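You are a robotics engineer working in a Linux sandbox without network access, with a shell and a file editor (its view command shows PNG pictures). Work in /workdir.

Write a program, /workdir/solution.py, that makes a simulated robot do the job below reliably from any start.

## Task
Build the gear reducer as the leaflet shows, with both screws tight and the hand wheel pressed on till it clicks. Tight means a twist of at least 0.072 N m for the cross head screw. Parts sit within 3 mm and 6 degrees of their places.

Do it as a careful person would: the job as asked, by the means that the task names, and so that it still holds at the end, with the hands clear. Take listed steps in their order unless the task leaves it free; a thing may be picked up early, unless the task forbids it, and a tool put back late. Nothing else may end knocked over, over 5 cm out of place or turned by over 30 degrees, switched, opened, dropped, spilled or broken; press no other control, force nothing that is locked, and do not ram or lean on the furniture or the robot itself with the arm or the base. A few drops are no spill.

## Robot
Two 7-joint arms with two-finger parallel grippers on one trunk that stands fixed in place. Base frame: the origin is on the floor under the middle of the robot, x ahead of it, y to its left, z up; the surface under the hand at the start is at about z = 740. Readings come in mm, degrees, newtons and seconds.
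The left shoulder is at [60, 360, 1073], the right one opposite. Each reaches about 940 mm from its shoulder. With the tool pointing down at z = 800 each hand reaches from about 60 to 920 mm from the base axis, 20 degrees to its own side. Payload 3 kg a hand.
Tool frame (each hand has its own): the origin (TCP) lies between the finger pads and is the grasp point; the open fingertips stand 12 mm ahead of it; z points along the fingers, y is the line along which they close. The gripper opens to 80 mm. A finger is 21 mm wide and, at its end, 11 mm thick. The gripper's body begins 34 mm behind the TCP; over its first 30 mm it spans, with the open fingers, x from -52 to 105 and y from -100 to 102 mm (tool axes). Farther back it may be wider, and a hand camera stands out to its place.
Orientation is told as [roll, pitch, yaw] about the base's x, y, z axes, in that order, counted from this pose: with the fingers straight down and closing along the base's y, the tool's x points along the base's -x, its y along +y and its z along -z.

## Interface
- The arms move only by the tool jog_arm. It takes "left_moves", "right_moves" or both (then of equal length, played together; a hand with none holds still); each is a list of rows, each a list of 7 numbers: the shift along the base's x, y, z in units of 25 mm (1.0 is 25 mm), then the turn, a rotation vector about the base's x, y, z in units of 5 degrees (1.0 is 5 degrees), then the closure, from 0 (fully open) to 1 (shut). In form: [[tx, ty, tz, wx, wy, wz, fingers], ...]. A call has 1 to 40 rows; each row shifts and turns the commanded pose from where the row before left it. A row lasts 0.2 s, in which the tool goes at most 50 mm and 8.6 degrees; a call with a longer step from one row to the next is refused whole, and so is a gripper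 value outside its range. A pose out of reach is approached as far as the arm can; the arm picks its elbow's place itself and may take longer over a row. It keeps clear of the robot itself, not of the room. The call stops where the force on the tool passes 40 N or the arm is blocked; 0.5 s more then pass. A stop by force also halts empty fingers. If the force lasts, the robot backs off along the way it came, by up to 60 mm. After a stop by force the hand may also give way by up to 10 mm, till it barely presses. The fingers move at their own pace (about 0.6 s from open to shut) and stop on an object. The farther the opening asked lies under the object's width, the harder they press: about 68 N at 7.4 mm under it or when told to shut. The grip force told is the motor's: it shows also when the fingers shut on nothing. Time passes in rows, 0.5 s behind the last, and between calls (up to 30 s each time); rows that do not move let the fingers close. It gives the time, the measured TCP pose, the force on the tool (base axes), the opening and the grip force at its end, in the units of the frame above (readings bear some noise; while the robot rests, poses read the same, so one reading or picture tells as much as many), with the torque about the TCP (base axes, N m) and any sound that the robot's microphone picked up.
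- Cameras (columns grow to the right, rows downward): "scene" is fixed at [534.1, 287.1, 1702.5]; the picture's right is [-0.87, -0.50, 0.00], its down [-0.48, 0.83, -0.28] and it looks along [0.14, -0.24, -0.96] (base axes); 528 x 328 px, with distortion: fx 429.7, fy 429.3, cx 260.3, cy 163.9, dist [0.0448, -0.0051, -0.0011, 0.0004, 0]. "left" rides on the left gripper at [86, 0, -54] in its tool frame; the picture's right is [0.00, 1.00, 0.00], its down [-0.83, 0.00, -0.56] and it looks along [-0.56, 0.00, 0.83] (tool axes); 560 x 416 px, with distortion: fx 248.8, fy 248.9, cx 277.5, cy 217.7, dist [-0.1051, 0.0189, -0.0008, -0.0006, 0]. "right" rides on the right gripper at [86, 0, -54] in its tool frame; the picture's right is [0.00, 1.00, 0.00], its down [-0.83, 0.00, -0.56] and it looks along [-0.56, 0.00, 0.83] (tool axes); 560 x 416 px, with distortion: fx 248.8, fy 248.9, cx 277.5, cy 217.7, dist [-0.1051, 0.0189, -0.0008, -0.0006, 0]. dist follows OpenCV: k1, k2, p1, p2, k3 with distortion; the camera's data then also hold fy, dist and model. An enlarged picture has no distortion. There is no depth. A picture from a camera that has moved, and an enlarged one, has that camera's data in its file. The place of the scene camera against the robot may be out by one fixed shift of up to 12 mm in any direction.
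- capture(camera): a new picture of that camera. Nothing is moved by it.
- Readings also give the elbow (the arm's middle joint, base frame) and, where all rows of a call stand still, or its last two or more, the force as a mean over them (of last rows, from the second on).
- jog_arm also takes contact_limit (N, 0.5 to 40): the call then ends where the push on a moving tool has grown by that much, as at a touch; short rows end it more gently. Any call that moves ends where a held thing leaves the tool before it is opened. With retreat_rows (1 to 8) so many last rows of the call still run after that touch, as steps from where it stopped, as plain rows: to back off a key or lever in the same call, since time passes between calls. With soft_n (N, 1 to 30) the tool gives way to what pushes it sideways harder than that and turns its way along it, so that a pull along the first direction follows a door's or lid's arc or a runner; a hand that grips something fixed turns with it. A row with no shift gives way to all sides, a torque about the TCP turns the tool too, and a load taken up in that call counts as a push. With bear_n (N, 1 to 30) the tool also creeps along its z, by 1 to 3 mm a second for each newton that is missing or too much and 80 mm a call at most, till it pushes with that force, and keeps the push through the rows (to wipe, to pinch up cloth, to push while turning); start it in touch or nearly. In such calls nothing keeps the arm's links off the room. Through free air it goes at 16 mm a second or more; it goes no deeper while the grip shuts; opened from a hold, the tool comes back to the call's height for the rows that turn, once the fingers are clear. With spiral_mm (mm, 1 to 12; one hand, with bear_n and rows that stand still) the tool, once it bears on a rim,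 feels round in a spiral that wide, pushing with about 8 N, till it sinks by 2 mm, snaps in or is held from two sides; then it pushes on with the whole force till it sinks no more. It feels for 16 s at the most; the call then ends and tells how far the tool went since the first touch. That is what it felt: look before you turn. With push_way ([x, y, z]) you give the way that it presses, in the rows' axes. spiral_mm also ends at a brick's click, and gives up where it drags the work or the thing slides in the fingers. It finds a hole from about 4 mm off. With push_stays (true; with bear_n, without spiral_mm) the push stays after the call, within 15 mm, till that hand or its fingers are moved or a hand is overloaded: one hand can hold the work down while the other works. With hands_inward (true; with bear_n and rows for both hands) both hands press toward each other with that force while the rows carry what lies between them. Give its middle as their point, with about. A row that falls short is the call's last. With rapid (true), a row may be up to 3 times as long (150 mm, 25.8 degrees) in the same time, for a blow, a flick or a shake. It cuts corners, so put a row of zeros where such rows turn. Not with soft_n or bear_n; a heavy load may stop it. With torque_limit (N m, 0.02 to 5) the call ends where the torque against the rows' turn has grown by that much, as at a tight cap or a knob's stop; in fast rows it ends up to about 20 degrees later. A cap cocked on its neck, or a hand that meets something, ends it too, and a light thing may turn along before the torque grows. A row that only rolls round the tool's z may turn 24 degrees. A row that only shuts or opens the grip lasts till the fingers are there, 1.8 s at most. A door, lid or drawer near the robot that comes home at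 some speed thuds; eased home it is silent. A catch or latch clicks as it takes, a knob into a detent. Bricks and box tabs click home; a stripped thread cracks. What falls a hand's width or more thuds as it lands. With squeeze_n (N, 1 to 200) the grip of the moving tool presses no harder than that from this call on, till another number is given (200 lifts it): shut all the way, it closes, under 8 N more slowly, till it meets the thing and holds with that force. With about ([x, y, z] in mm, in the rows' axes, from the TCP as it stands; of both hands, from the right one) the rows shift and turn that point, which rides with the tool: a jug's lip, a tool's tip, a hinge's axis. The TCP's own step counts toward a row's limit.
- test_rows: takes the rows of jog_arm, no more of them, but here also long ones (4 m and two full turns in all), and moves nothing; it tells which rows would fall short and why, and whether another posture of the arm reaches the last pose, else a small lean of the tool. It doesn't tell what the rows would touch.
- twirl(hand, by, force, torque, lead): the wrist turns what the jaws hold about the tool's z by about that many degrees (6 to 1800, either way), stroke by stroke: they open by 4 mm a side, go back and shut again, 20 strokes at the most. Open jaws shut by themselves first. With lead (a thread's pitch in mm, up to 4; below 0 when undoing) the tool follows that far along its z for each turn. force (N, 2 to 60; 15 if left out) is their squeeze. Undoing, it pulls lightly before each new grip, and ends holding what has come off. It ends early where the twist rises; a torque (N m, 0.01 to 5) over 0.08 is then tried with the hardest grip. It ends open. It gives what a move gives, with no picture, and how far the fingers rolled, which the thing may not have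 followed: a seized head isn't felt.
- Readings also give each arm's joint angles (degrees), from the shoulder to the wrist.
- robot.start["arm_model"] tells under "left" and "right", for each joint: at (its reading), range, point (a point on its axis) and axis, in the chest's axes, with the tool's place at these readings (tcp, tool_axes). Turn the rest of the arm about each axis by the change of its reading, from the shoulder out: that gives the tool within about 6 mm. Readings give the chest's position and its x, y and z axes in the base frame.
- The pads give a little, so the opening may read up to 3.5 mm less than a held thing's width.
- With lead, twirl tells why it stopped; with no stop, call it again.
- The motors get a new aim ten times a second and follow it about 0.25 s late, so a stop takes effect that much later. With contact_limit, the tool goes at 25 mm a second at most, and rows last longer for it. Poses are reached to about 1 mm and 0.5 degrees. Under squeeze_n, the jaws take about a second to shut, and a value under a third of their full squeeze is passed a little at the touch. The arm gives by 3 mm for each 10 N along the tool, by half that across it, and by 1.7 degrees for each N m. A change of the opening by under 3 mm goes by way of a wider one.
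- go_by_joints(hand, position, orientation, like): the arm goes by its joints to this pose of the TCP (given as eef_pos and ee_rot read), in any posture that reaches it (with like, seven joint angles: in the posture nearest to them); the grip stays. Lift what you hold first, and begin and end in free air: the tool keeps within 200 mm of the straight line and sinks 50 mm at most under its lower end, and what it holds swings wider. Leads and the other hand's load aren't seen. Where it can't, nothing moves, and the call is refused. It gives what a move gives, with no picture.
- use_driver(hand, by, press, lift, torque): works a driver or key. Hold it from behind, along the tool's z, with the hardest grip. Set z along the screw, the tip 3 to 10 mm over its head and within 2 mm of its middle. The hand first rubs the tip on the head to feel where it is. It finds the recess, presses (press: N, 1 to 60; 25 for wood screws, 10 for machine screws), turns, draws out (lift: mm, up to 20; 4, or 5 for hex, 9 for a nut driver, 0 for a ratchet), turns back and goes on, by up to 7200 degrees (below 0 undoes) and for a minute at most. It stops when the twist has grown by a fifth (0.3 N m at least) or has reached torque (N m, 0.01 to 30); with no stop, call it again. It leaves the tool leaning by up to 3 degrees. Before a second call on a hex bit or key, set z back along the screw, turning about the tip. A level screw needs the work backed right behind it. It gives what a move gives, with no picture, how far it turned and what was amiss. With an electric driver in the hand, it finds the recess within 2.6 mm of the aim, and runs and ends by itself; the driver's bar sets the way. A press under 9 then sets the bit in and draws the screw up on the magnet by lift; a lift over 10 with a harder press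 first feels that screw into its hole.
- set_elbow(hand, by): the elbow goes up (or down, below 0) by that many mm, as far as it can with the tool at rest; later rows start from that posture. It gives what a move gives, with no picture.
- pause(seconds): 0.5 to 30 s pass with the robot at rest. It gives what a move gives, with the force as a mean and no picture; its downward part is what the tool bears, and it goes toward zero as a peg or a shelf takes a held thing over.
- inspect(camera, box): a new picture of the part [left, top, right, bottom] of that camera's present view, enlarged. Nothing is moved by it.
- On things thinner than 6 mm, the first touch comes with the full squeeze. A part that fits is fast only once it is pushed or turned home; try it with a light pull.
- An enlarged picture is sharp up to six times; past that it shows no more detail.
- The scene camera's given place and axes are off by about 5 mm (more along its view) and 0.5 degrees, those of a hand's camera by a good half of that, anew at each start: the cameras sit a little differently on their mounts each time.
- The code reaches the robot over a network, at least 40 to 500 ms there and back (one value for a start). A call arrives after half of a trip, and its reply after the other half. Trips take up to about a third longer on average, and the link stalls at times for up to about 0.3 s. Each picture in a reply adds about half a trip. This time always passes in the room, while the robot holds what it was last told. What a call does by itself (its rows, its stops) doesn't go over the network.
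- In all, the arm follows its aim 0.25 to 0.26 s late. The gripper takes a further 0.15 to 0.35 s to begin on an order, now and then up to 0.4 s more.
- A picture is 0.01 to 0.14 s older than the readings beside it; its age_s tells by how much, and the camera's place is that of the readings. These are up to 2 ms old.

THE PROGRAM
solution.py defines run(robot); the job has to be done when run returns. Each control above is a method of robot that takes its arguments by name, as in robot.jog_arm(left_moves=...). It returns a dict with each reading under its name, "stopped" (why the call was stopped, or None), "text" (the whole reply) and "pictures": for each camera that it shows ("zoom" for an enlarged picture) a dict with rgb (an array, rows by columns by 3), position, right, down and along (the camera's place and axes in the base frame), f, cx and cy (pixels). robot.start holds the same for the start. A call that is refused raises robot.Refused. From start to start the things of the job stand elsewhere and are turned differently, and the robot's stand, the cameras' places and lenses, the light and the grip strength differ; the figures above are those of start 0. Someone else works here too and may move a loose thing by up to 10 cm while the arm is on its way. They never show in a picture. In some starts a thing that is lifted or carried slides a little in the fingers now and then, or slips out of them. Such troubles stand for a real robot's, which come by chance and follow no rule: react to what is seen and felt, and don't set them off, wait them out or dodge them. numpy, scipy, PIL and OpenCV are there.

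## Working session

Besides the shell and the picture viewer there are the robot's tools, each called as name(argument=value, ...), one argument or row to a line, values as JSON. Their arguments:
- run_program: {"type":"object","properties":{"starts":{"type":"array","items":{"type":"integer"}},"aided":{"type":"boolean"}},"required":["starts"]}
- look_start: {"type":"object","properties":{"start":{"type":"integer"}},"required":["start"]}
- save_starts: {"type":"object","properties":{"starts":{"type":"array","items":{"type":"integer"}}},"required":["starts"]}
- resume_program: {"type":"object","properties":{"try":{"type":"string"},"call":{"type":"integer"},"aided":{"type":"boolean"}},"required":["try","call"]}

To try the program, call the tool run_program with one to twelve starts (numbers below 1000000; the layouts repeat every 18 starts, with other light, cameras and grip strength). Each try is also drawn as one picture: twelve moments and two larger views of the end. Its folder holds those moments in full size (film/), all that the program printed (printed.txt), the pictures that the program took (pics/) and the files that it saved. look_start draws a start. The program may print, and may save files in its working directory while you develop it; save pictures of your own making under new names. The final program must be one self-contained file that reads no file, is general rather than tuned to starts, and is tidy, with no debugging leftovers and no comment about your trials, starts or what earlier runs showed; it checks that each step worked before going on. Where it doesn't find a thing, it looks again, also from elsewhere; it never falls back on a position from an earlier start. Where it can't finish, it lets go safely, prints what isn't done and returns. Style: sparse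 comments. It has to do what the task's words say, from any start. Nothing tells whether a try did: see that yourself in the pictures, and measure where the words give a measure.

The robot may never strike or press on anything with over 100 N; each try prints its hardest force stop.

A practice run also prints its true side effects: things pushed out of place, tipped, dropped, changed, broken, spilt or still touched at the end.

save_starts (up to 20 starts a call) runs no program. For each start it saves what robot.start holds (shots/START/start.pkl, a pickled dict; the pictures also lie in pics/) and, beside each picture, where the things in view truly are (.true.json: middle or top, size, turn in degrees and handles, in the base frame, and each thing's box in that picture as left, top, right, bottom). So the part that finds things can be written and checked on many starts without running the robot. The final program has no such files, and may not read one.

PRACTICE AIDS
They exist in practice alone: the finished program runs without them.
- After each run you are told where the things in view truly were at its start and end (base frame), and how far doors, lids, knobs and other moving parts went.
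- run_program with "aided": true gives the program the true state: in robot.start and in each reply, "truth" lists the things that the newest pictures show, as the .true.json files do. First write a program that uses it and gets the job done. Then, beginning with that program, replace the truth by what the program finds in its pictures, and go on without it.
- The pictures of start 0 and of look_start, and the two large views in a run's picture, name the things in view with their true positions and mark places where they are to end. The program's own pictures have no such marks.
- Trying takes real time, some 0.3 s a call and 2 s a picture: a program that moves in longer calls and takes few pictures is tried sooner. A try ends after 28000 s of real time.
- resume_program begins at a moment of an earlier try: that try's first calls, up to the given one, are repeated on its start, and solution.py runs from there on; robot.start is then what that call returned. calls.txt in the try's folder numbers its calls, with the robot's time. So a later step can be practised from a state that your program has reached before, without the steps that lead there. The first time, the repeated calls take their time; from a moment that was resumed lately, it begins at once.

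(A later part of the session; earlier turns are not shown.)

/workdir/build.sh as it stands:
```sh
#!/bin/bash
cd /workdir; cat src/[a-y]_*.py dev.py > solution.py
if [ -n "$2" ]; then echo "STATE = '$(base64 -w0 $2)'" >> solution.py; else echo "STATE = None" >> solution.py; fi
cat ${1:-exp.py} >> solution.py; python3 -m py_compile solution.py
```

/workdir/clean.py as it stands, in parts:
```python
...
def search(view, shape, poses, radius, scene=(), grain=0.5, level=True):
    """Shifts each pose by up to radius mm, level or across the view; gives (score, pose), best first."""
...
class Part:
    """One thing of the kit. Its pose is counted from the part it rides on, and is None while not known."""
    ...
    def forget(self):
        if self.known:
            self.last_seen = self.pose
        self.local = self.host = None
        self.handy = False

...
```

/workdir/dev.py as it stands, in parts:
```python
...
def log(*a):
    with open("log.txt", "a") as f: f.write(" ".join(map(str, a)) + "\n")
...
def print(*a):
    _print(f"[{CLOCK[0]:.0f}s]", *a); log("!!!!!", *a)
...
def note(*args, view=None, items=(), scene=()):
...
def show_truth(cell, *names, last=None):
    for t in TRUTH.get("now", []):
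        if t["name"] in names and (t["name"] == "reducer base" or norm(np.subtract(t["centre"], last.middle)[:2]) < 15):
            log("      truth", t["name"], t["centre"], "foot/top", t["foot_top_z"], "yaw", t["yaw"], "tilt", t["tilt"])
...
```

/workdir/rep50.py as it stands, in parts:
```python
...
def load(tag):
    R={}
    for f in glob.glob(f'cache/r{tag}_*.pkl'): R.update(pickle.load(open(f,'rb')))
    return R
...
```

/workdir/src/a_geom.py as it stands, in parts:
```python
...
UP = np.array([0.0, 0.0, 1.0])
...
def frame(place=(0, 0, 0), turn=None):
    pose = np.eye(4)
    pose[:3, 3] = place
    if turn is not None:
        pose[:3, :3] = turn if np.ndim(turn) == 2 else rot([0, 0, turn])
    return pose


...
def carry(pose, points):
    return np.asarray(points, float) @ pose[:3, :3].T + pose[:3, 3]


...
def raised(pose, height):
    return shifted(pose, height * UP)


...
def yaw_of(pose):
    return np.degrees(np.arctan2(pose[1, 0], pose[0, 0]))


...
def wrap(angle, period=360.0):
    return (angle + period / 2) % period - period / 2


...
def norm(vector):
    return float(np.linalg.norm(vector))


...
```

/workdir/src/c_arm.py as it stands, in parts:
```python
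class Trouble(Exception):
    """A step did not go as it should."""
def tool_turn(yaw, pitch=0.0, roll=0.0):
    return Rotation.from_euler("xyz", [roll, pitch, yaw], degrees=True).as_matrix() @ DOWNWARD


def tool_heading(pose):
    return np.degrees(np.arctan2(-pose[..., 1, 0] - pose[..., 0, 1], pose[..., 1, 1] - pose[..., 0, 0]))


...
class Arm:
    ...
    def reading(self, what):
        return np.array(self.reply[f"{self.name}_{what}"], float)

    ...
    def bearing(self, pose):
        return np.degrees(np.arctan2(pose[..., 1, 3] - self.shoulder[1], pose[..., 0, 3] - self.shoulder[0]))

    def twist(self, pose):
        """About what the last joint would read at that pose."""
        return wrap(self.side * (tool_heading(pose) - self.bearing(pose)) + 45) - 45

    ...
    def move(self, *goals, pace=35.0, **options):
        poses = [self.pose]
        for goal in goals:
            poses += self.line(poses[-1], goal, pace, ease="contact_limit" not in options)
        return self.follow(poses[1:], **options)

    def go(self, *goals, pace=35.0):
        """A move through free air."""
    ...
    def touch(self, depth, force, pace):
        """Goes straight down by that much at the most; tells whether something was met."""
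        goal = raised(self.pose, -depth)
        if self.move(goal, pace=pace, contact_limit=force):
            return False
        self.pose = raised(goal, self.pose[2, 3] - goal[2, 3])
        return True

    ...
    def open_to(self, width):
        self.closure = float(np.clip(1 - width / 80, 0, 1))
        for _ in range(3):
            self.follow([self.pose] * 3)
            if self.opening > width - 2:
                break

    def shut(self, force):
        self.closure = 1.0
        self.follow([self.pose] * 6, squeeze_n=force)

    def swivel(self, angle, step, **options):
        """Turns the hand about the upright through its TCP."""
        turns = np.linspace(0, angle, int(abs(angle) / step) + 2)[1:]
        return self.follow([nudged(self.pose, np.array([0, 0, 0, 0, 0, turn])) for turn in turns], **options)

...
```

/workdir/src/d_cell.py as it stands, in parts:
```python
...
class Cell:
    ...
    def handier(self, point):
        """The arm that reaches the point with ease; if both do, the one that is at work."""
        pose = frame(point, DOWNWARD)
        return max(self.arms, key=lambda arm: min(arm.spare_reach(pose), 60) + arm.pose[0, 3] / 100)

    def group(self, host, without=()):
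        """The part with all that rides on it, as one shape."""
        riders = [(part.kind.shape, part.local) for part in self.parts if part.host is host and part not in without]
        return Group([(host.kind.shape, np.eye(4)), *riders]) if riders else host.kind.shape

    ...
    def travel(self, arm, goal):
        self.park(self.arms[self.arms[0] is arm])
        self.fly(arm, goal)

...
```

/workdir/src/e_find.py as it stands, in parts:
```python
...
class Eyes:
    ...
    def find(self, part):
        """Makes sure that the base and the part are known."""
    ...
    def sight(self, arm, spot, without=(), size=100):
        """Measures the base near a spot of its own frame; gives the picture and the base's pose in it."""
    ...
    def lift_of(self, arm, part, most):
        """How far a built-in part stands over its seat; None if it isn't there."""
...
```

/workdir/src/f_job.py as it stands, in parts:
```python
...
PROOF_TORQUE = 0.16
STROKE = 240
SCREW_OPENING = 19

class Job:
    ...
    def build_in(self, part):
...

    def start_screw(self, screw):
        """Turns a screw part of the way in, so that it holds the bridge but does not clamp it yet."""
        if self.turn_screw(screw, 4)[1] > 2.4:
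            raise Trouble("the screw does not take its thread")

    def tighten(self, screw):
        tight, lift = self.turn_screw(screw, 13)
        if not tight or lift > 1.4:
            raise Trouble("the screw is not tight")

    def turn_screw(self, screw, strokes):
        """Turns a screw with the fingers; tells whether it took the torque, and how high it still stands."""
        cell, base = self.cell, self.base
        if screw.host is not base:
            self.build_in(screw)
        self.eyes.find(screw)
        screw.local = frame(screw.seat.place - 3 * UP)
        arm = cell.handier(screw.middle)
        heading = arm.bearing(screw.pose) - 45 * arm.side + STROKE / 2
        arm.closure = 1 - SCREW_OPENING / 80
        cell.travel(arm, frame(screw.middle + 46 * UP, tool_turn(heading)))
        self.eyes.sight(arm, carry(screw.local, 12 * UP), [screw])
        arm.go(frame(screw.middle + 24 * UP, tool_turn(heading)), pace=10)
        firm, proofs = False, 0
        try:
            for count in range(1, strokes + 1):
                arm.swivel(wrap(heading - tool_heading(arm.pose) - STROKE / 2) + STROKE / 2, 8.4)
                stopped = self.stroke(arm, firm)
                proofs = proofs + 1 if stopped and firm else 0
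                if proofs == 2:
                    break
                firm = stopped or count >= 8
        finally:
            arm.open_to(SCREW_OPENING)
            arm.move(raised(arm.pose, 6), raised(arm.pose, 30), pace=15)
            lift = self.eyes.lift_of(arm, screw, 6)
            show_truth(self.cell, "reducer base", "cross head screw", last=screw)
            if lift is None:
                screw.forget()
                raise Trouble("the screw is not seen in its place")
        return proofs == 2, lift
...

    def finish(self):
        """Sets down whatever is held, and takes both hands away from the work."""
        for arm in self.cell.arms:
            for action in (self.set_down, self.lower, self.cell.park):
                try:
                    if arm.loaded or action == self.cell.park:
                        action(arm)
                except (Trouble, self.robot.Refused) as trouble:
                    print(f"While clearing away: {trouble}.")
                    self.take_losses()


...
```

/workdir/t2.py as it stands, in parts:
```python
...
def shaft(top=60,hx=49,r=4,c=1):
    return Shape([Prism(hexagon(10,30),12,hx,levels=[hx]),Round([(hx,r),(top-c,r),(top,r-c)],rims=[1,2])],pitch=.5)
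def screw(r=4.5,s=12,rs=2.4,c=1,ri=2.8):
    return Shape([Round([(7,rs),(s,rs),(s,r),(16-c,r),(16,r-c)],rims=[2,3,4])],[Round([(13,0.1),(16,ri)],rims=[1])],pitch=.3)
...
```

```bash
cd /workdir && cat src/b_parts.py
```

```text
# ---------------------------------------------------------------- the kit

PLATE, POST_TOP, FLANGE_TOP = 13.6, 59.0, 21.3
AXLES = (-46.3, -6.0, 34.3)
POSTS = (-80.0, 80.0)
HOLDER_SLOTS = (-86.0, -43.0, 0.0, 43.0, 86.0)


def teeth(count, phase):
    """Outline of an involute gear of module 2."""
    radii = np.array([count - 2.5, count - 0.7, count + 0.7, count + 2.0])
    roll = np.arccos(np.minimum(1, count * np.cos(np.radians(20)) / radii))
    half = np.degrees((np.pi / 2 - 0.05) / count + 0.0149 - np.tan(roll) + roll)
    return np.concatenate([polar(np.r_[radii, radii[::-1]], np.r_[-half, half[::-1]] + (k + phase) * 360 / count)
                           for k in range(count)])


def bore(radius, chamfer, low, high, at=(0, 0)):
    return Round([(low, radius + chamfer), (low + chamfer, radius), (high - chamfer, radius),
                  (high, radius + chamfer)], at)


def flat(outline, z, at=(0, 0)):
    return Prism(outline, z, z, at, levels=[z], uprights=False)


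def gear_shape(wheels, height):
    bodies = [Prism(teeth(count, phase), low, high, uprights=False) for count, phase, low, high in wheels]
    bodies.append(Round([(bodies[-1].high, 9.5), (height - 0.4, 9.5), (height, 9.1)], rims=[0, 2]))
    return Shape(bodies, [Prism(hexagon(10.8, 30), 0, height, uprights=False)], pitch=0.8)


def shaft_shape(length):
    return Shape([Round([(0, 3), (1, 3.95), (12, 3.95)], rims=[0, 1]), Prism(hexagon(9.9, 30), 12, 47),
                  Prism(hexagon(8.1, 30), 47, 48.4, levels=[48.4], uprights=False),
                  Round([(48.4, 3.95), (length - 1, 3.95), (length, 3)], rims=[1, 2])], pitch=0.6)


class Grip:
    """A place on a part's axis for the pads: its height, its width, and how far ahead of the TCP it best lies."""

    def __init__(self, height, width, ahead):
        self.point, self.width, self.ahead = np.array([0.0, 0.0, height]), width, ahead


class Kind:
    """A sort of part. It stands on its origin, looks the same after a turn by the period, and can rest at
    the given tilts. Its first grip is the usual one; spins tells at which turns the pads fit, and how badly."""

    def __init__(self, name, shape, grips=(), rests=(0,), period=0, spins=None):
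        self.name, self.shape, self.rests, self.period = name, shape, np.array(rests), period
        self.grips, self.spins = [Grip(*grip) for grip in grips], spins or dict.fromkeys(range(0, 360, 10), 0)
        points = np.concatenate([shape.edges(np.array(eye))[0] for eye in ([900, 0, 0], [0, 900, 0])])
        self.height, self.radius = points[:, 2].max(), np.hypot(*points[:, :2].T).max()
        steps = np.arange(-self.radius, self.radius, 2.5)
        levels = {z for body in shape.bodies for z in (body.low + 0.01, body.high - 0.01)}
        faces = np.array(list(itertools.product(steps, steps, levels)))
        points = np.concatenate([points, faces[shape.contains(faces) & (faces[:, 2] > (0 if grips else 1))]])
        self.cloud = points[np.unique(np.rint(points / 2.2), axis=0, return_index=True)[1]]
        bulk = np.mgrid[-1:1:24j, -1:1:24j, 0.04:0.96:12j].reshape(3, -1).T * np.abs(points).max(0)
        self.bulk = bulk[shape.contains(bulk)]
        self.middle = np.array([0.0, 0.0, self.height / 2])
        self.size = np.hypot(2 * self.radius, self.height)
        self.seen_at = 14.0 if period == 360 else self.height / 2
        self.turns = [0] if period in (0, 360) else np.arange(0, period, 3.0 if period > 60 else 6.0)
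        self.grain = np.clip(min(self.size / 22, self.radius / 4), 0.7, 2.5)
        if period == 360:
            self.sketch = Shape(shape.bodies, shape.holes, shape.marks, self.grain)
            self.attitudes = [frame(turn=rot([0, pitch, 0]) @ rot([roll, 0, 0]))
                              for pitch in (-30, -15, 0, 15, 30) for roll in (0, 30, -30, 90, -90, 180)]
        else:
            self.sketch = Shape([*map(rounded, shape.bodies)], [*map(rounded, shape.holes)], pitch=0.7 * self.grain)
            self.attitudes = [frame(turn=rot([0, tilt, 0])) for tilt in range(0, 181, 15)]


def rounded(body):
    if isinstance(body, Round):
        return body
    radius = np.percentile(body.reach, 70)
    return Round([(body.low, radius), (body.high, radius)])


BASE = Kind("base", Shape(
    [Prism(rectangle(192, 60), 0, PLATE, levels=[PLATE], uprights=False),
     *[Round([(PLATE, 7), (POST_TOP - 0.4, 7), (POST_TOP, 6.6)], (x, 0), rims=[2]) for x in POSTS]],
    [*[bore(6.95, 0.8, -1, PLATE, (x, 0)) for x in AXLES], *[bore(2.4, 0.6, 45, POST_TOP, (x, 0)) for x in POSTS]],
    [flat(rectangle(30.6, 7.5), PLATE, (AXLES[0], -22.7))], pitch=1.5), period=360)
HOLDER = Kind("holder", Shape(
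    [Prism(rectangle(210, 50), 0, 16)],
    [Round([(4, radius), (16, radius)], (x, 0), [1]) for x, radius in zip(HOLDER_SLOTS, (4.3, 4.3, 4.3, 2.8, 2.8))],
    pitch=2.0), period=360)
REST = Kind("bridge rest", Shape(
    [Prism(rectangle(134, 40), 0, 3), *[Prism(rectangle(10, 38), 3, 14, (x, 0)) for x in (-62, 62)]], pitch=2.0),
    period=180)
BUSH = Kind("bush", Shape(
    [Round([(0, 6.3), (0.6, 6.9), (9, 6.9), (9, 9.6), (9.4, 10), (16.3, 10), (16.7, 9.6)], rims=[0, 1, 4, 5, 6])],
    [bore(4.25, 0.8, 0, 16.7)], pitch=0.5), [(13, 20, 9), (4.5, 13.8, 9)], (0, 80, 180))
FLATS = {spin: 0 if spin % 60 else 8 for spin in range(0, 360, 30)}
INPUT_SHAFT = Kind("input shaft", shaft_shape(78), [(44, 10, 4), (62, 8, 6)], [90], 60, FLATS)
SHORT_SHAFT = Kind("short shaft", shaft_shape(60), [(42, 10, 3)], [90], 60, FLATS)
SPACER = Kind("spacer", Shape(
    [Round([(0, 9.1), (0.4, 9.5), (13.1, 9.5), (13.5, 9.1)])], [bore(6.2, 0.8, 0, 13.5)], pitch=0.5),
    [(9, 19, 7)], (0, 90))
DOUBLE_GEAR = Kind("double gear", gear_shape([(26, 0.5, 0, 10), (14, 0, 10, 24)], 35),
                   [(30.5, 19, 7.5), (17, 31.5, 7), (5, 55.5, 7)], (0, 126, 180), 180)
PINION = Kind("pinion", gear_shape([(14, 0, 0, 10)], 35), [(29.5, 19, 6), (20, 19, 6), (5, 31.5, 7)],
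              (0, 105, 180), 180)
OUTPUT_GEAR = Kind("output gear", gear_shape([(26, 0.5, 0, 10)], 21.75), [(17, 19, 7), (5, 55.5, 7)],
                   (0, 90, 150), 180)
BRIDGE = Kind("bridge", Shape(
    [Prism(rectangle(179.5, 25.6), 0, 8)],
    [*[bore(4.3, 1.2, 0, 8, (x, 0)) for x in AXLES], *[bore(2.75, 1.2, 0, 8, (x, 0)) for x in POSTS]],
    [flat(rectangle(31, 5.5), 8, (AXLES[0], -9.8))]), [(4, 26, 4)], (0, 180), 360, {0: 0, 180: 0})
SCREW = Kind("screw", Shape(
    [Round([(0, 2), (0.5, 2.5), (12, 2.5), (12, 4.5), (15.15, 4.5), (16, 3.65)], rims=[0, 3, 4, 5])],
    [Round([(13, 0.1), (16, 2.9)], rims=[1])], pitch=0.3), [(14, 9, 7.5)], (80, 180))
SOCKET = Shape([], marks=[flat(hexagon(10.8, 30), 0)], pitch=0.4)
WHEEL = Kind("hand wheel", Shape(
    [Round([(0, 14.8), (16.2, 14.8), (18, 13.1)])], [bore(4, 0.8, 0, 14)], pitch=0.6),
    [(10, 30, 5)], (0, 90, 180))

GEARS = (DOUBLE_GEAR, PINION, OUTPUT_GEAR)
SHAFTS = (INPUT_SHAFT, SHORT_SHAFT)

# Logarithms of lightness, red over green and blue over green, each against the bare table.
COLOURS = {BASE: (0.22, 0.02, 0.03), HOLDER: (-0.4, 0.01, 0.04), BRIDGE: (-0.32, -0.22, 0.41),
           BUSH: (-0.28, 0.31, -0.3), SPACER: (-0.85, 0.02, 0.01), PINION: (-0.3, 0.18, -0.72),
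           DOUBLE_GEAR: (0.14, 0.04, -0.02), OUTPUT_GEAR: (-0.48, -0.38, -0.25), WHEEL: (-0.44, 0.75, -0.02),
           INPUT_SHAFT: (-0.85, 0.02, 0.02), SHORT_SHAFT: (-0.1, 0.02, 0.035), SCREW: (-0.1, 0.02, 0.035),
           REST: (0.1, 0.2, -0.35)}


class Seat:
    """Where a part belongs on the base, how far it travels once it has entered, the ways it may be turned,
    the shaft that keys it, the gear that it has to mesh with, and how much of the way it may slide by itself."""

    def __init__(self, x, z, entry, turns=range(0, 360, 10), shaft=None, mesh=None, drop=0.0):
        self.place, self.entry, self.turns = np.array([x, 0, z]), entry, turns
        self.shaft, self.mesh, self.drop = shaft, mesh, drop

    @property
    def local(self):
        return frame(self.place, yaw_of(self.shaft.local) if self.shaft and self.shaft.known else 0)


class Part:
    """One thing of the kit. Its pose is counted from the part it rides on, and is None while not known."""

    def __init__(self, kind, pose=None, host=None, seat=None):
        self.kind, self.local, self.host, self.seat = kind, pose, host, seat
        self.last_seen, self.handy, self.misses, self.failures = None, False, 0, []

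    @property
    def known(self):
        return self.local is not None and (self.host is None or self.host.known)

    def forget(self):
        if self.known:
            self.last_seen = self.pose
        self.local = self.host = None
        self.handy = False

    @property
    def pose(self):
        return self.local if self.host is None else self.host.pose @ self.local

    @pose.setter
    def pose(self, pose):
        self.local = pose if self.host is None else inv(self.host.pose) @ pose

    @property
    def middle(self):
        return carry(self.pose, self.kind.middle)

    def doubt(self, tools):
        """A cost for poses of the hand that are like those that have failed with this part."""
        alike = [(np.abs(tools - failed) < [0.2, 0.2, 0.2, 15]).all((-2, -1)) for failed in self.failures]
        return 10 * np.sum(alike, 0)


# ---------------------------------------------------------------- the hand

WRIST = 207.0
MOUNT = frame([86, 0, -54], np.array([[0, 1, 0], [-0.827, 0, -0.5622], [-0.5622, 0, 0.827]]).T)


def finger_edges(opening):
    """The edges of the fingers that the hand's own camera sees, in the tool frame."""
    strokes = [((8.6, 9.4, -4.9), (8.6, 9.4, 8.7)), ((8.6, 14.3, -4.9), (8.6, 14.3, 8.7)),
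               ((8.6, 1, 9.66), (8.6, 13.3, 9.66)), ((-9.3, 1, -5.2), (-9.3, 6.5, -5.2)),
               ((7.6, 8, -5.9), (-8.3, 8, -5.9)), ((10.15, 17.4, -10.35), (10.15, 25.2, -22.35)),
               ((-10.35, 11, -10.35), (-10.35, 17.3, -22.35))]
    both = [(np.array(pair) + [0, opening / 2, 0]) * [1, side, 1] for pair in strokes for side in (-1, 1)]
    return Shape([], marks=[Strokes(both)], pitch=0.7)


@functools.lru_cache
def hand_boxes(opening):
    """Rows of (low, high) corners in the tool frame: the two fingers first, then the rest of the hand."""
    finger = np.array([[[-9, 0, -6], [9, 14, 12]], [[-10.5, 8, -15], [10.5, 21, -6]],
                       [[-10.5, 12, -35], [10.5, 27, -15]]]) + [0, opening / 2, 0]
    rest = [[[-33, -104, -55], [33, 104, -33.5]], [[-42, -104, -130], [42, 104, -55]],
            [[-53, -22, -130], [-20, 22, -43.5]], [[68, -26, -130], [102, 26, -52]],
            [[42, -65, -130], [75, 65, -62]], [[33, -30, -130], [107, 30, -62]]]
    return np.concatenate([finger, np.sort(finger * [1, -1, 1], axis=1), rest])


class Hand:
    """The hand as something that hides things from a camera."""

    def __init__(self, opening):
        self.boxes = np.concatenate([hand_boxes(opening)[:6], [[[-18, -102, -70], [18, 102, -34]]]])
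        self.boxes[[0, 3], 1, 2] = 10

    def contains(self, points):
        return np.any([((points > low) & (points < high)).all(-1) for low, high in self.boxes], 0)

    def hides(self, points, ways):
        return np.any([np.less(*crossing(box, points, ways)) for box in self.boxes], 0)


CORNERS = np.array([[i, j, k] for i in (0, 1) for j in (0, 1) for k in (0, 1)])


def clearance(tool, boxes, cloud, least=15.0):
    """The least distance from the boxes of a hand at that pose to the points, if it is under the one given."""
    x, y, z = local = tool[:3, :3].T @ cloud.T - (tool[:3, 3] @ tool[:3, :3])[:, None]
    for low, high in boxes:
        (x0, y0, z0), (x1, y1, z1) = low - least, high + least
        near = local[:, (x > x0) & (x < x1) & (y > y0) & (y < y1) & (z > z0) & (z < z1)]
        if near.size:
            outside = np.maximum(np.maximum(low[:, None] - near, near - high[:, None]), 0)
            least = min(least, np.sqrt((outside ** 2).sum(0).min()))
        if least == 0:
            break
    return least


def lowest(tool, boxes):
    up, middles, halves = tool[..., 2, :3], boxes.mean(1), np.ptp(boxes, axis=1) / 2
    return (up @ middles.T - np.abs(up) @ halves.T).min(-1) + tool[..., 2, 3]
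```

```bash
cd /workdir && cat > t51.py <<'E'
import glob,re
import numpy as np
rows=[]
for f in sorted(glob.glob('runs/0[23]*/log.txt'))+sorted(glob.glob('runs/04*/log.txt')):
    L=open(f).read().split('\n'); step=None; yaw=None; out={}
    for i,l in enumerate(L):
        m=re.search(r'===== (.*)',l)
        if m: step=m.group(1)
        m=re.search(r'truth reducer base .* yaw ([-\d.]+)',l)
        if m: yaw=float(m.group(1))
        if step and 'screw' in step and 'fitting' not in step:
            m=re.match(r'\s+at \[(.*?)\] \[(.*?)\] F \[(.*?)\].* ([\d.]+)$',l)
            if m and 'changed by as much' in L[i-1] and 'force on' in L[i-1]:
                p=eval(m.group(1)); r=eval(m.group(2))
                out.setdefault(step.split()[2] if 'the' in step else step,[]).append((p[2],r[2]))
    if 'first' in out and 'second' in out:
        a=np.array(out['first']); b=np.array(out['second'])
        rel=None if yaw is None else ((np.median(a[:,1])+90-yaw+90)%180-90)
        print(f[5:-8], 'first %.1f (%.1f..%.1f) second %.1f'%(np.median(a[:,0]),a[:,0].min(),a[:,0].max(),np.median(b[:,0])), 'head %.0f'%np.median(a[:,1]), 'yaw',yaw,'rel',rel and round(rel))
E
python3 t51.py
```

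```text
030_start0 first 819.0 (818.0..820.6) second 818.8 head 53 yaw -67.0 rel 30
030_start1 first 819.5 (818.7..822.7) second 818.9 head 53 yaw -74.0 rel 37
030_start7 first 819.2 (818.1..820.0) second 819.0 head 55 yaw -109.0 rel 74
030_start9 first 818.9 (818.1..819.5) second 818.7 head 54 yaw -126.0 rel 90
033_start200 first 818.8 (817.9..819.7) second 818.8 head 52 yaw None rel None
033_start201 first 819.7 (818.6..820.4) second 819.0 head 56 yaw None rel None
033_start203 first 819.3 (818.0..823.4) second 819.0 head 54 yaw None rel None
033_start205 first 818.8 (818.6..819.8) second 818.9 head 55 yaw None rel None
033_start206 first 819.3 (817.7..820.1) second 818.8 head 54 yaw None rel None
033_start207 first 819.6 (818.0..820.4) second 818.8 head 53 yaw None rel None
033_start208 first 818.7 (818.1..818.9) second 819.2 head 53 yaw None rel None
033_start209 first 819.6 (817.5..825.9) second 819.0 head 52 yaw None rel None
033_start210 first 819.0 (818.1..820.3) second 819.0 head 54 yaw None rel None
033_start211 first 819.0 (818.3..820.1) second 818.8 head 53 yaw None rel None
035_start300 first 819.1 (818.2..819.7) second 819.5 head 55 yaw -96.0 rel 61
035_start301 first 819.2 (818.6..819.9) second 819.1 head 53 yaw -89.0 rel 52
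035_start303 first 818.9 (818.4..819.5) second 819.1 head 55 yaw -111.0 rel 76
035_start305 first 818.9 (817.7..823.6) second 818.8 head 55 yaw -65.0 rel 30
038_start400 first 818.8 (818.3..820.3) second 818.9 head 54 yaw -88.0 rel 52
038_start401 first 818.7 (817.7..820.0) second 819.4 head 54 yaw -61.0 rel 26
038_start402 first 819.2 (818.3..819.9) second 819.2 head 51 yaw -95.0 rel 56
038_start403 first 819.0 (818.5..819.9) second 819.3 head 55 yaw -109.0 rel 74
038_start404 first 819.4 (818.0..820.2) second 819.2 head 54 yaw -92.0 rel 56
038_start405 first 819.0 (818.2..819.6) second 819.0 head 54 yaw -130.0 rel -86
```

```bash
cd /workdir && cp -r src src_bak7 && cat edit.py && python3 - <<'E'
from edit import *
s=open('src/f_job.py').read()
a=s.index('    def start_screw(self, screw):'); b=s.index('    def finish(self):')
new='''    def start_screw(self, screw):
        """Turns a screw part of the way in, so that it holds the bridge but does not clamp it yet."""
        if self.turn_screw(screw, 900)[1] > 2.4:
            raise Trouble("the screw does not take its thread")

    def tighten(self, screw):
        tight, lift = self.turn_screw(screw, 2300)
        if not tight or lift > 1.4:
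            raise Trouble("the screw is not tight")

    def turn_screw(self, screw, most):
        """Turns a screw with the fingers; tells whether it took the torque, and how high it still stands."""
        cell, base = self.cell, self.base
        if screw.host is not base:
            self.build_in(screw)
        self.eyes.find(screw)
        screw.local = frame(screw.seat.place - 3 * UP)
        arm = cell.handier(screw.middle)
        long, short = self.sweep(arm, screw, (240, 210, 180)), self.sweep(arm, screw, [60])
        arm.closure = 1 - SCREW_OPENING / 80
        cell.travel(arm, frame(screw.middle + 46 * UP, tool_turn(long[0])))
        self.eyes.sight(arm, carry(screw.local, 12 * UP), [screw])
        firm, proofs, turned = False, 0, 0
        try:
            while proofs < 2 and turned < most:
                heading, angle = short if firm else long
                screw.failures.append(frame(screw.middle + 25 * UP, tool_turn(heading)))
                arm.go(screw.failures[-1], pace=15)
                stopped = self.stroke(arm, angle, firm)
                screw.failures.pop()
                proofs, turned = proofs + 1 if stopped and firm else 0, turned + angle
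                firm = stopped or turned > 1900
        finally:
            arm.open_to(SCREW_OPENING)
            arm.move(raised(arm.pose, 6), raised(arm.pose, 28), pace=15)
            lift = self.eyes.lift_of(arm, screw, 6)
            show_truth(self.cell, "reducer base", "cross head screw", last=screw)
            if lift is None:
                screw.forget()
                raise Trouble("the screw is not seen in its place")
        return proofs == 2, lift

    def sweep(self, arm, screw, angles):
        """A (heading, angle) for a stroke; at its ends the fingers open across the bridge, clear of the input shaft."""
        middle, across = arm.bearing(screw.pose) - 47 * arm.side, yaw_of(self.base.pose)

        def cost(option):
            heading, angle = option
            askew = np.abs(wrap(np.array([heading, heading - angle]) - across, 180)).max()
            doubt = screw.doubt(frame(screw.middle + 25 * UP, tool_turn(heading)))
            return max(askew, 42) + askew / 20 + doubt - angle / 10 + abs(heading - angle / 2 - middle) / 50

        return min(((middle + lead, angle) for angle in angles for lead in range(angle - 130, 131, 5)), key=cost)

    @staticmethod
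    def stroke(arm, angle, firm):
        """Turns the screw with a light hold or a firm one; tells whether the twist stopped it."""
        rise, squeeze, step, torque = (0.9, 60, 3, PROOF_TORQUE) if firm else (1.8, 35, 8, 0.13)
        # The fingertips feel for the bridge and rise off it, lest their rubbing pass for a tight screw.
        if not arm.touch(15, 3, 2):
            raise Trouble("the fingers do not find the bridge")
        arm.move(raised(arm.pose, rise))
        arm.shut(squeeze)
        note("screw grip", arm.opening, arm.reading("force"), arm.reading("eef_pos"), arm.reading("ee_rot"), arm.twist(arm.pose))
        if not 5 < arm.opening < 11 or norm(arm.reading("force")) > 15:
            raise Trouble("the fingers have no proper hold of the screw")
        if not firm:
            arm.move(raised(arm.pose, -0.5))
        heading, before = tool_heading(arm.pose), arm.reading("force")  # dev
        arm.swivel(-angle, step, torque_limit=torque)
        note("stroke", "firm" if firm else "long", arm.opening, wrap(heading - tool_heading(arm.pose) - 120) + 120, arm.reading("torque"), arm.reading("force"), before)
        stopped = "torque" in (arm.reply["stopped"] or "")
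        arm.open_to(SCREW_OPENING)
        arm.move(raised(arm.pose, 8))
        return stopped

'''
s=s[:a]+new+s[b:]
s=s.replace("STROKE = 240\nSCREW_OPENING = 19","SCREW_OPENING = 18")
open('src/f_job.py','w').write(s)
E
grep -n "def wrap" -A3 src/a_geom.py; python3 strip.py /tmp/clean_t.py; cat > t52.py <<'E'
import numpy as np, types, importlib.util
sp=importlib.util.spec_from_file_location('c','/tmp/clean_t.py'); c=importlib.util.module_from_spec(sp); sp.loader.exec_module(c)
for side in (1,-1):
  for yaw in range(-140,-39,10):
    arm=c.Arm.__new__(c.Arm); arm.side=side; arm.shoulder=np.array([60,360.*side,1073])
    job=c.Job.__new__(c.Job); job.base=c.Part(c.BASE,c.frame([690,66*side,740],yaw))
    s=c.Part(c.SCREW,c.frame([-80,0,55]),job.base)
    o=[]
    for A in ((240,210,180),[60]):
        h,a=job.sweep(arm,s,A); o.append((round(h),a,[round(float(c.wrap(x-yaw,180))) for x in (h,h-a)],[round(float(arm.twist(c.frame(s.middle,c.tool_turn(x))))) for x in (h,h-a)]))
    print(side,yaw,o)
E
OMP_NUM_THREADS=1 python3 t52.py
```

```text
def sub(f, a, b):
    s = open('src/'+f).read(); assert s.count(a) == 1, (f, a, s.count(a)); open('src/'+f, 'w').write(s.replace(a, b))
def between(f, a, b, new):
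    s = open('src/'+f).read(); assert s.count(a) == 1, (f, a, s.count(a)); i = s.index(a); j = s.index(b, i + len(a)) if b else len(s)
    open('src/'+f, 'w').write(s[:i] + new + s[j:])
77:def wrap(angle, period=360.0):
78-    return (angle + period / 2) % period - period / 2
79-
80-
unused in lines {'hollow', 'eye'}
unused in lines {'hollow', 'eye'}
2096 lines
1 -140 [(64, 240, [24, -36], [83, -157]), (-111, 60, [29, -31], [-92, -152])]
1 -130 [(64, 210, [14, -16], [83, -127]), (-101, 60, [29, -31], [-82, -142])]
1 -120 [(64, 210, [4, -26], [83, -127]), (-91, 60, [29, -31], [-72, -132])]
1 -110 [(65, 210, [-5, -35], [83, -127]), (-80, 60, [30, -30], [-62, -122])]
1 -100 [(65, 180, [-15, -15], [83, -97]), (-70, 60, [30, -30], [-52, -112])]
1 -90 [(64, 180, [-26, -26], [83, -97]), (-61, 60, [29, -31], [-42, -102])]
1 -80 [(64, 180, [-36, -36], [83, -97]), (-51, 60, [29, -31], [-32, -92])]
1 -70 [(63, 180, [-47, -47], [83, -97]), (-37, 60, [33, -27], [-17, -77])]
1 -60 [(-18, 180, [42, 42], [3, -177]), (-33, 60, [27, -33], [-12, -72])]
1 -50 [(-19, 180, [31, 31], [3, -177]), (-19, 60, [31, -29], [3, -57])]
1 -40 [(-20, 180, [20, 20], [3, -177]), (-10, 60, [30, -30], [13, -47])]
-1 -140 [(204, 180, [-16, -16], [-177, 3]), (69, 60, [29, -31], [-42, 18])]
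-1 -130 [(205, 180, [-25, -25], [-177, 3]), (80, 60, [30, -30], [-52, 8])]
-1 -120 [(205, 180, [-35, -35], [-177, 3]), (90, 60, [30, -30], [-62, -2])]
-1 -110 [(206, 180, [-44, -44], [-177, 3]), (101, 60, [31, -29], [-72, -12])]
-1 -100 [(127, 180, [47, 47], [-97, 83]), (107, 60, [27, -33], [-77, -17])]
-1 -90 [(128, 180, [38, 38], [-97, 83]), (118, 60, [28, -32], [-87, -27])]
-1 -80 [(128, 180, [28, 28], [-97, 83]), (128, 60, [28, -32], [-97, -37])]
-1 -70 [(128, 180, [18, 18], [-97, 83]), (138, 60, [28, -32], [-107, -47])]
-1 -60 [(159, 210, [39, 9], [-127, 83]), (149, 60, [29, -31], [-117, -57])]
-1 -50 [(159, 210, [29, -1], [-127, 83]), (159, 60, [29, -31], [-127, -67])]
-1 -40 [(158, 210, [18, -12], [-127, 83]), (168, 60, [28, -32], [-137, -77])]
```

```bash
cd /workdir && python3 - <<'E'
import pickle,glob
s=pickle.load(open(sorted(glob.glob('shots/*/start.pkl'))[0],'rb'))
for h in ('left','right'):
    m=s['arm_model'][h]
    js=m['joints'] if isinstance(m,dict) and 'joints' in m else m
    print(h,[(j['at'],j['range']) for j in js] if isinstance(js,list) else js)
E
cat exp3.py; cat exp6.py; ./build.sh exp0.py
```

```text
_run0 = _run
def _run(robot):
    seed = int(abs(robot.start["right_eef_pos"][0] * 1000 + robot.start["left_eef_pos"][1] * 37)) % 100003
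    rng = np.random.default_rng(seed + SALT)
    for i in rng.choice(14, NDROPS, replace=False, p=np.array([1, .7, .7, 1, 1, 1, 1, 1, 1, 1, 1, 1, 1, 1]) / 13.4):
        DROPS[int(i)] = int(rng.integers(4, 40))
    print("drops", DROPS)
    _run0(robot)
SALT, NDROPS = 0, 5

_run0 = _run
_steps = Job.steps
def steps(self):
    s = _steps(self)
    keep = [e for e in s if e[0].startswith("finding") or e[0] == "fitting the bridge"]
    one, other = self.cell.every(SCREW)
    return keep + [("placing one screw", self.build_in, one), ("tightening the other screw", self.tighten, other)]
Job.steps = steps
def _run(robot):
    seed = int(abs(robot.start["right_eef_pos"][0] * 1000 + robot.start["left_eef_pos"][1] * 37)) % 100003
    rng = np.random.default_rng(seed)
    DROPS.update({10: int(rng.integers(3, 22)), 11: int(rng.integers(5, 24)), 12: int(rng.integers(5, 24))})
    print("drops", DROPS)
    _run0(robot)Traceback (most recent call last):
  File "<stdin>", line 4, in <module>
KeyError: 'arm_model'
```

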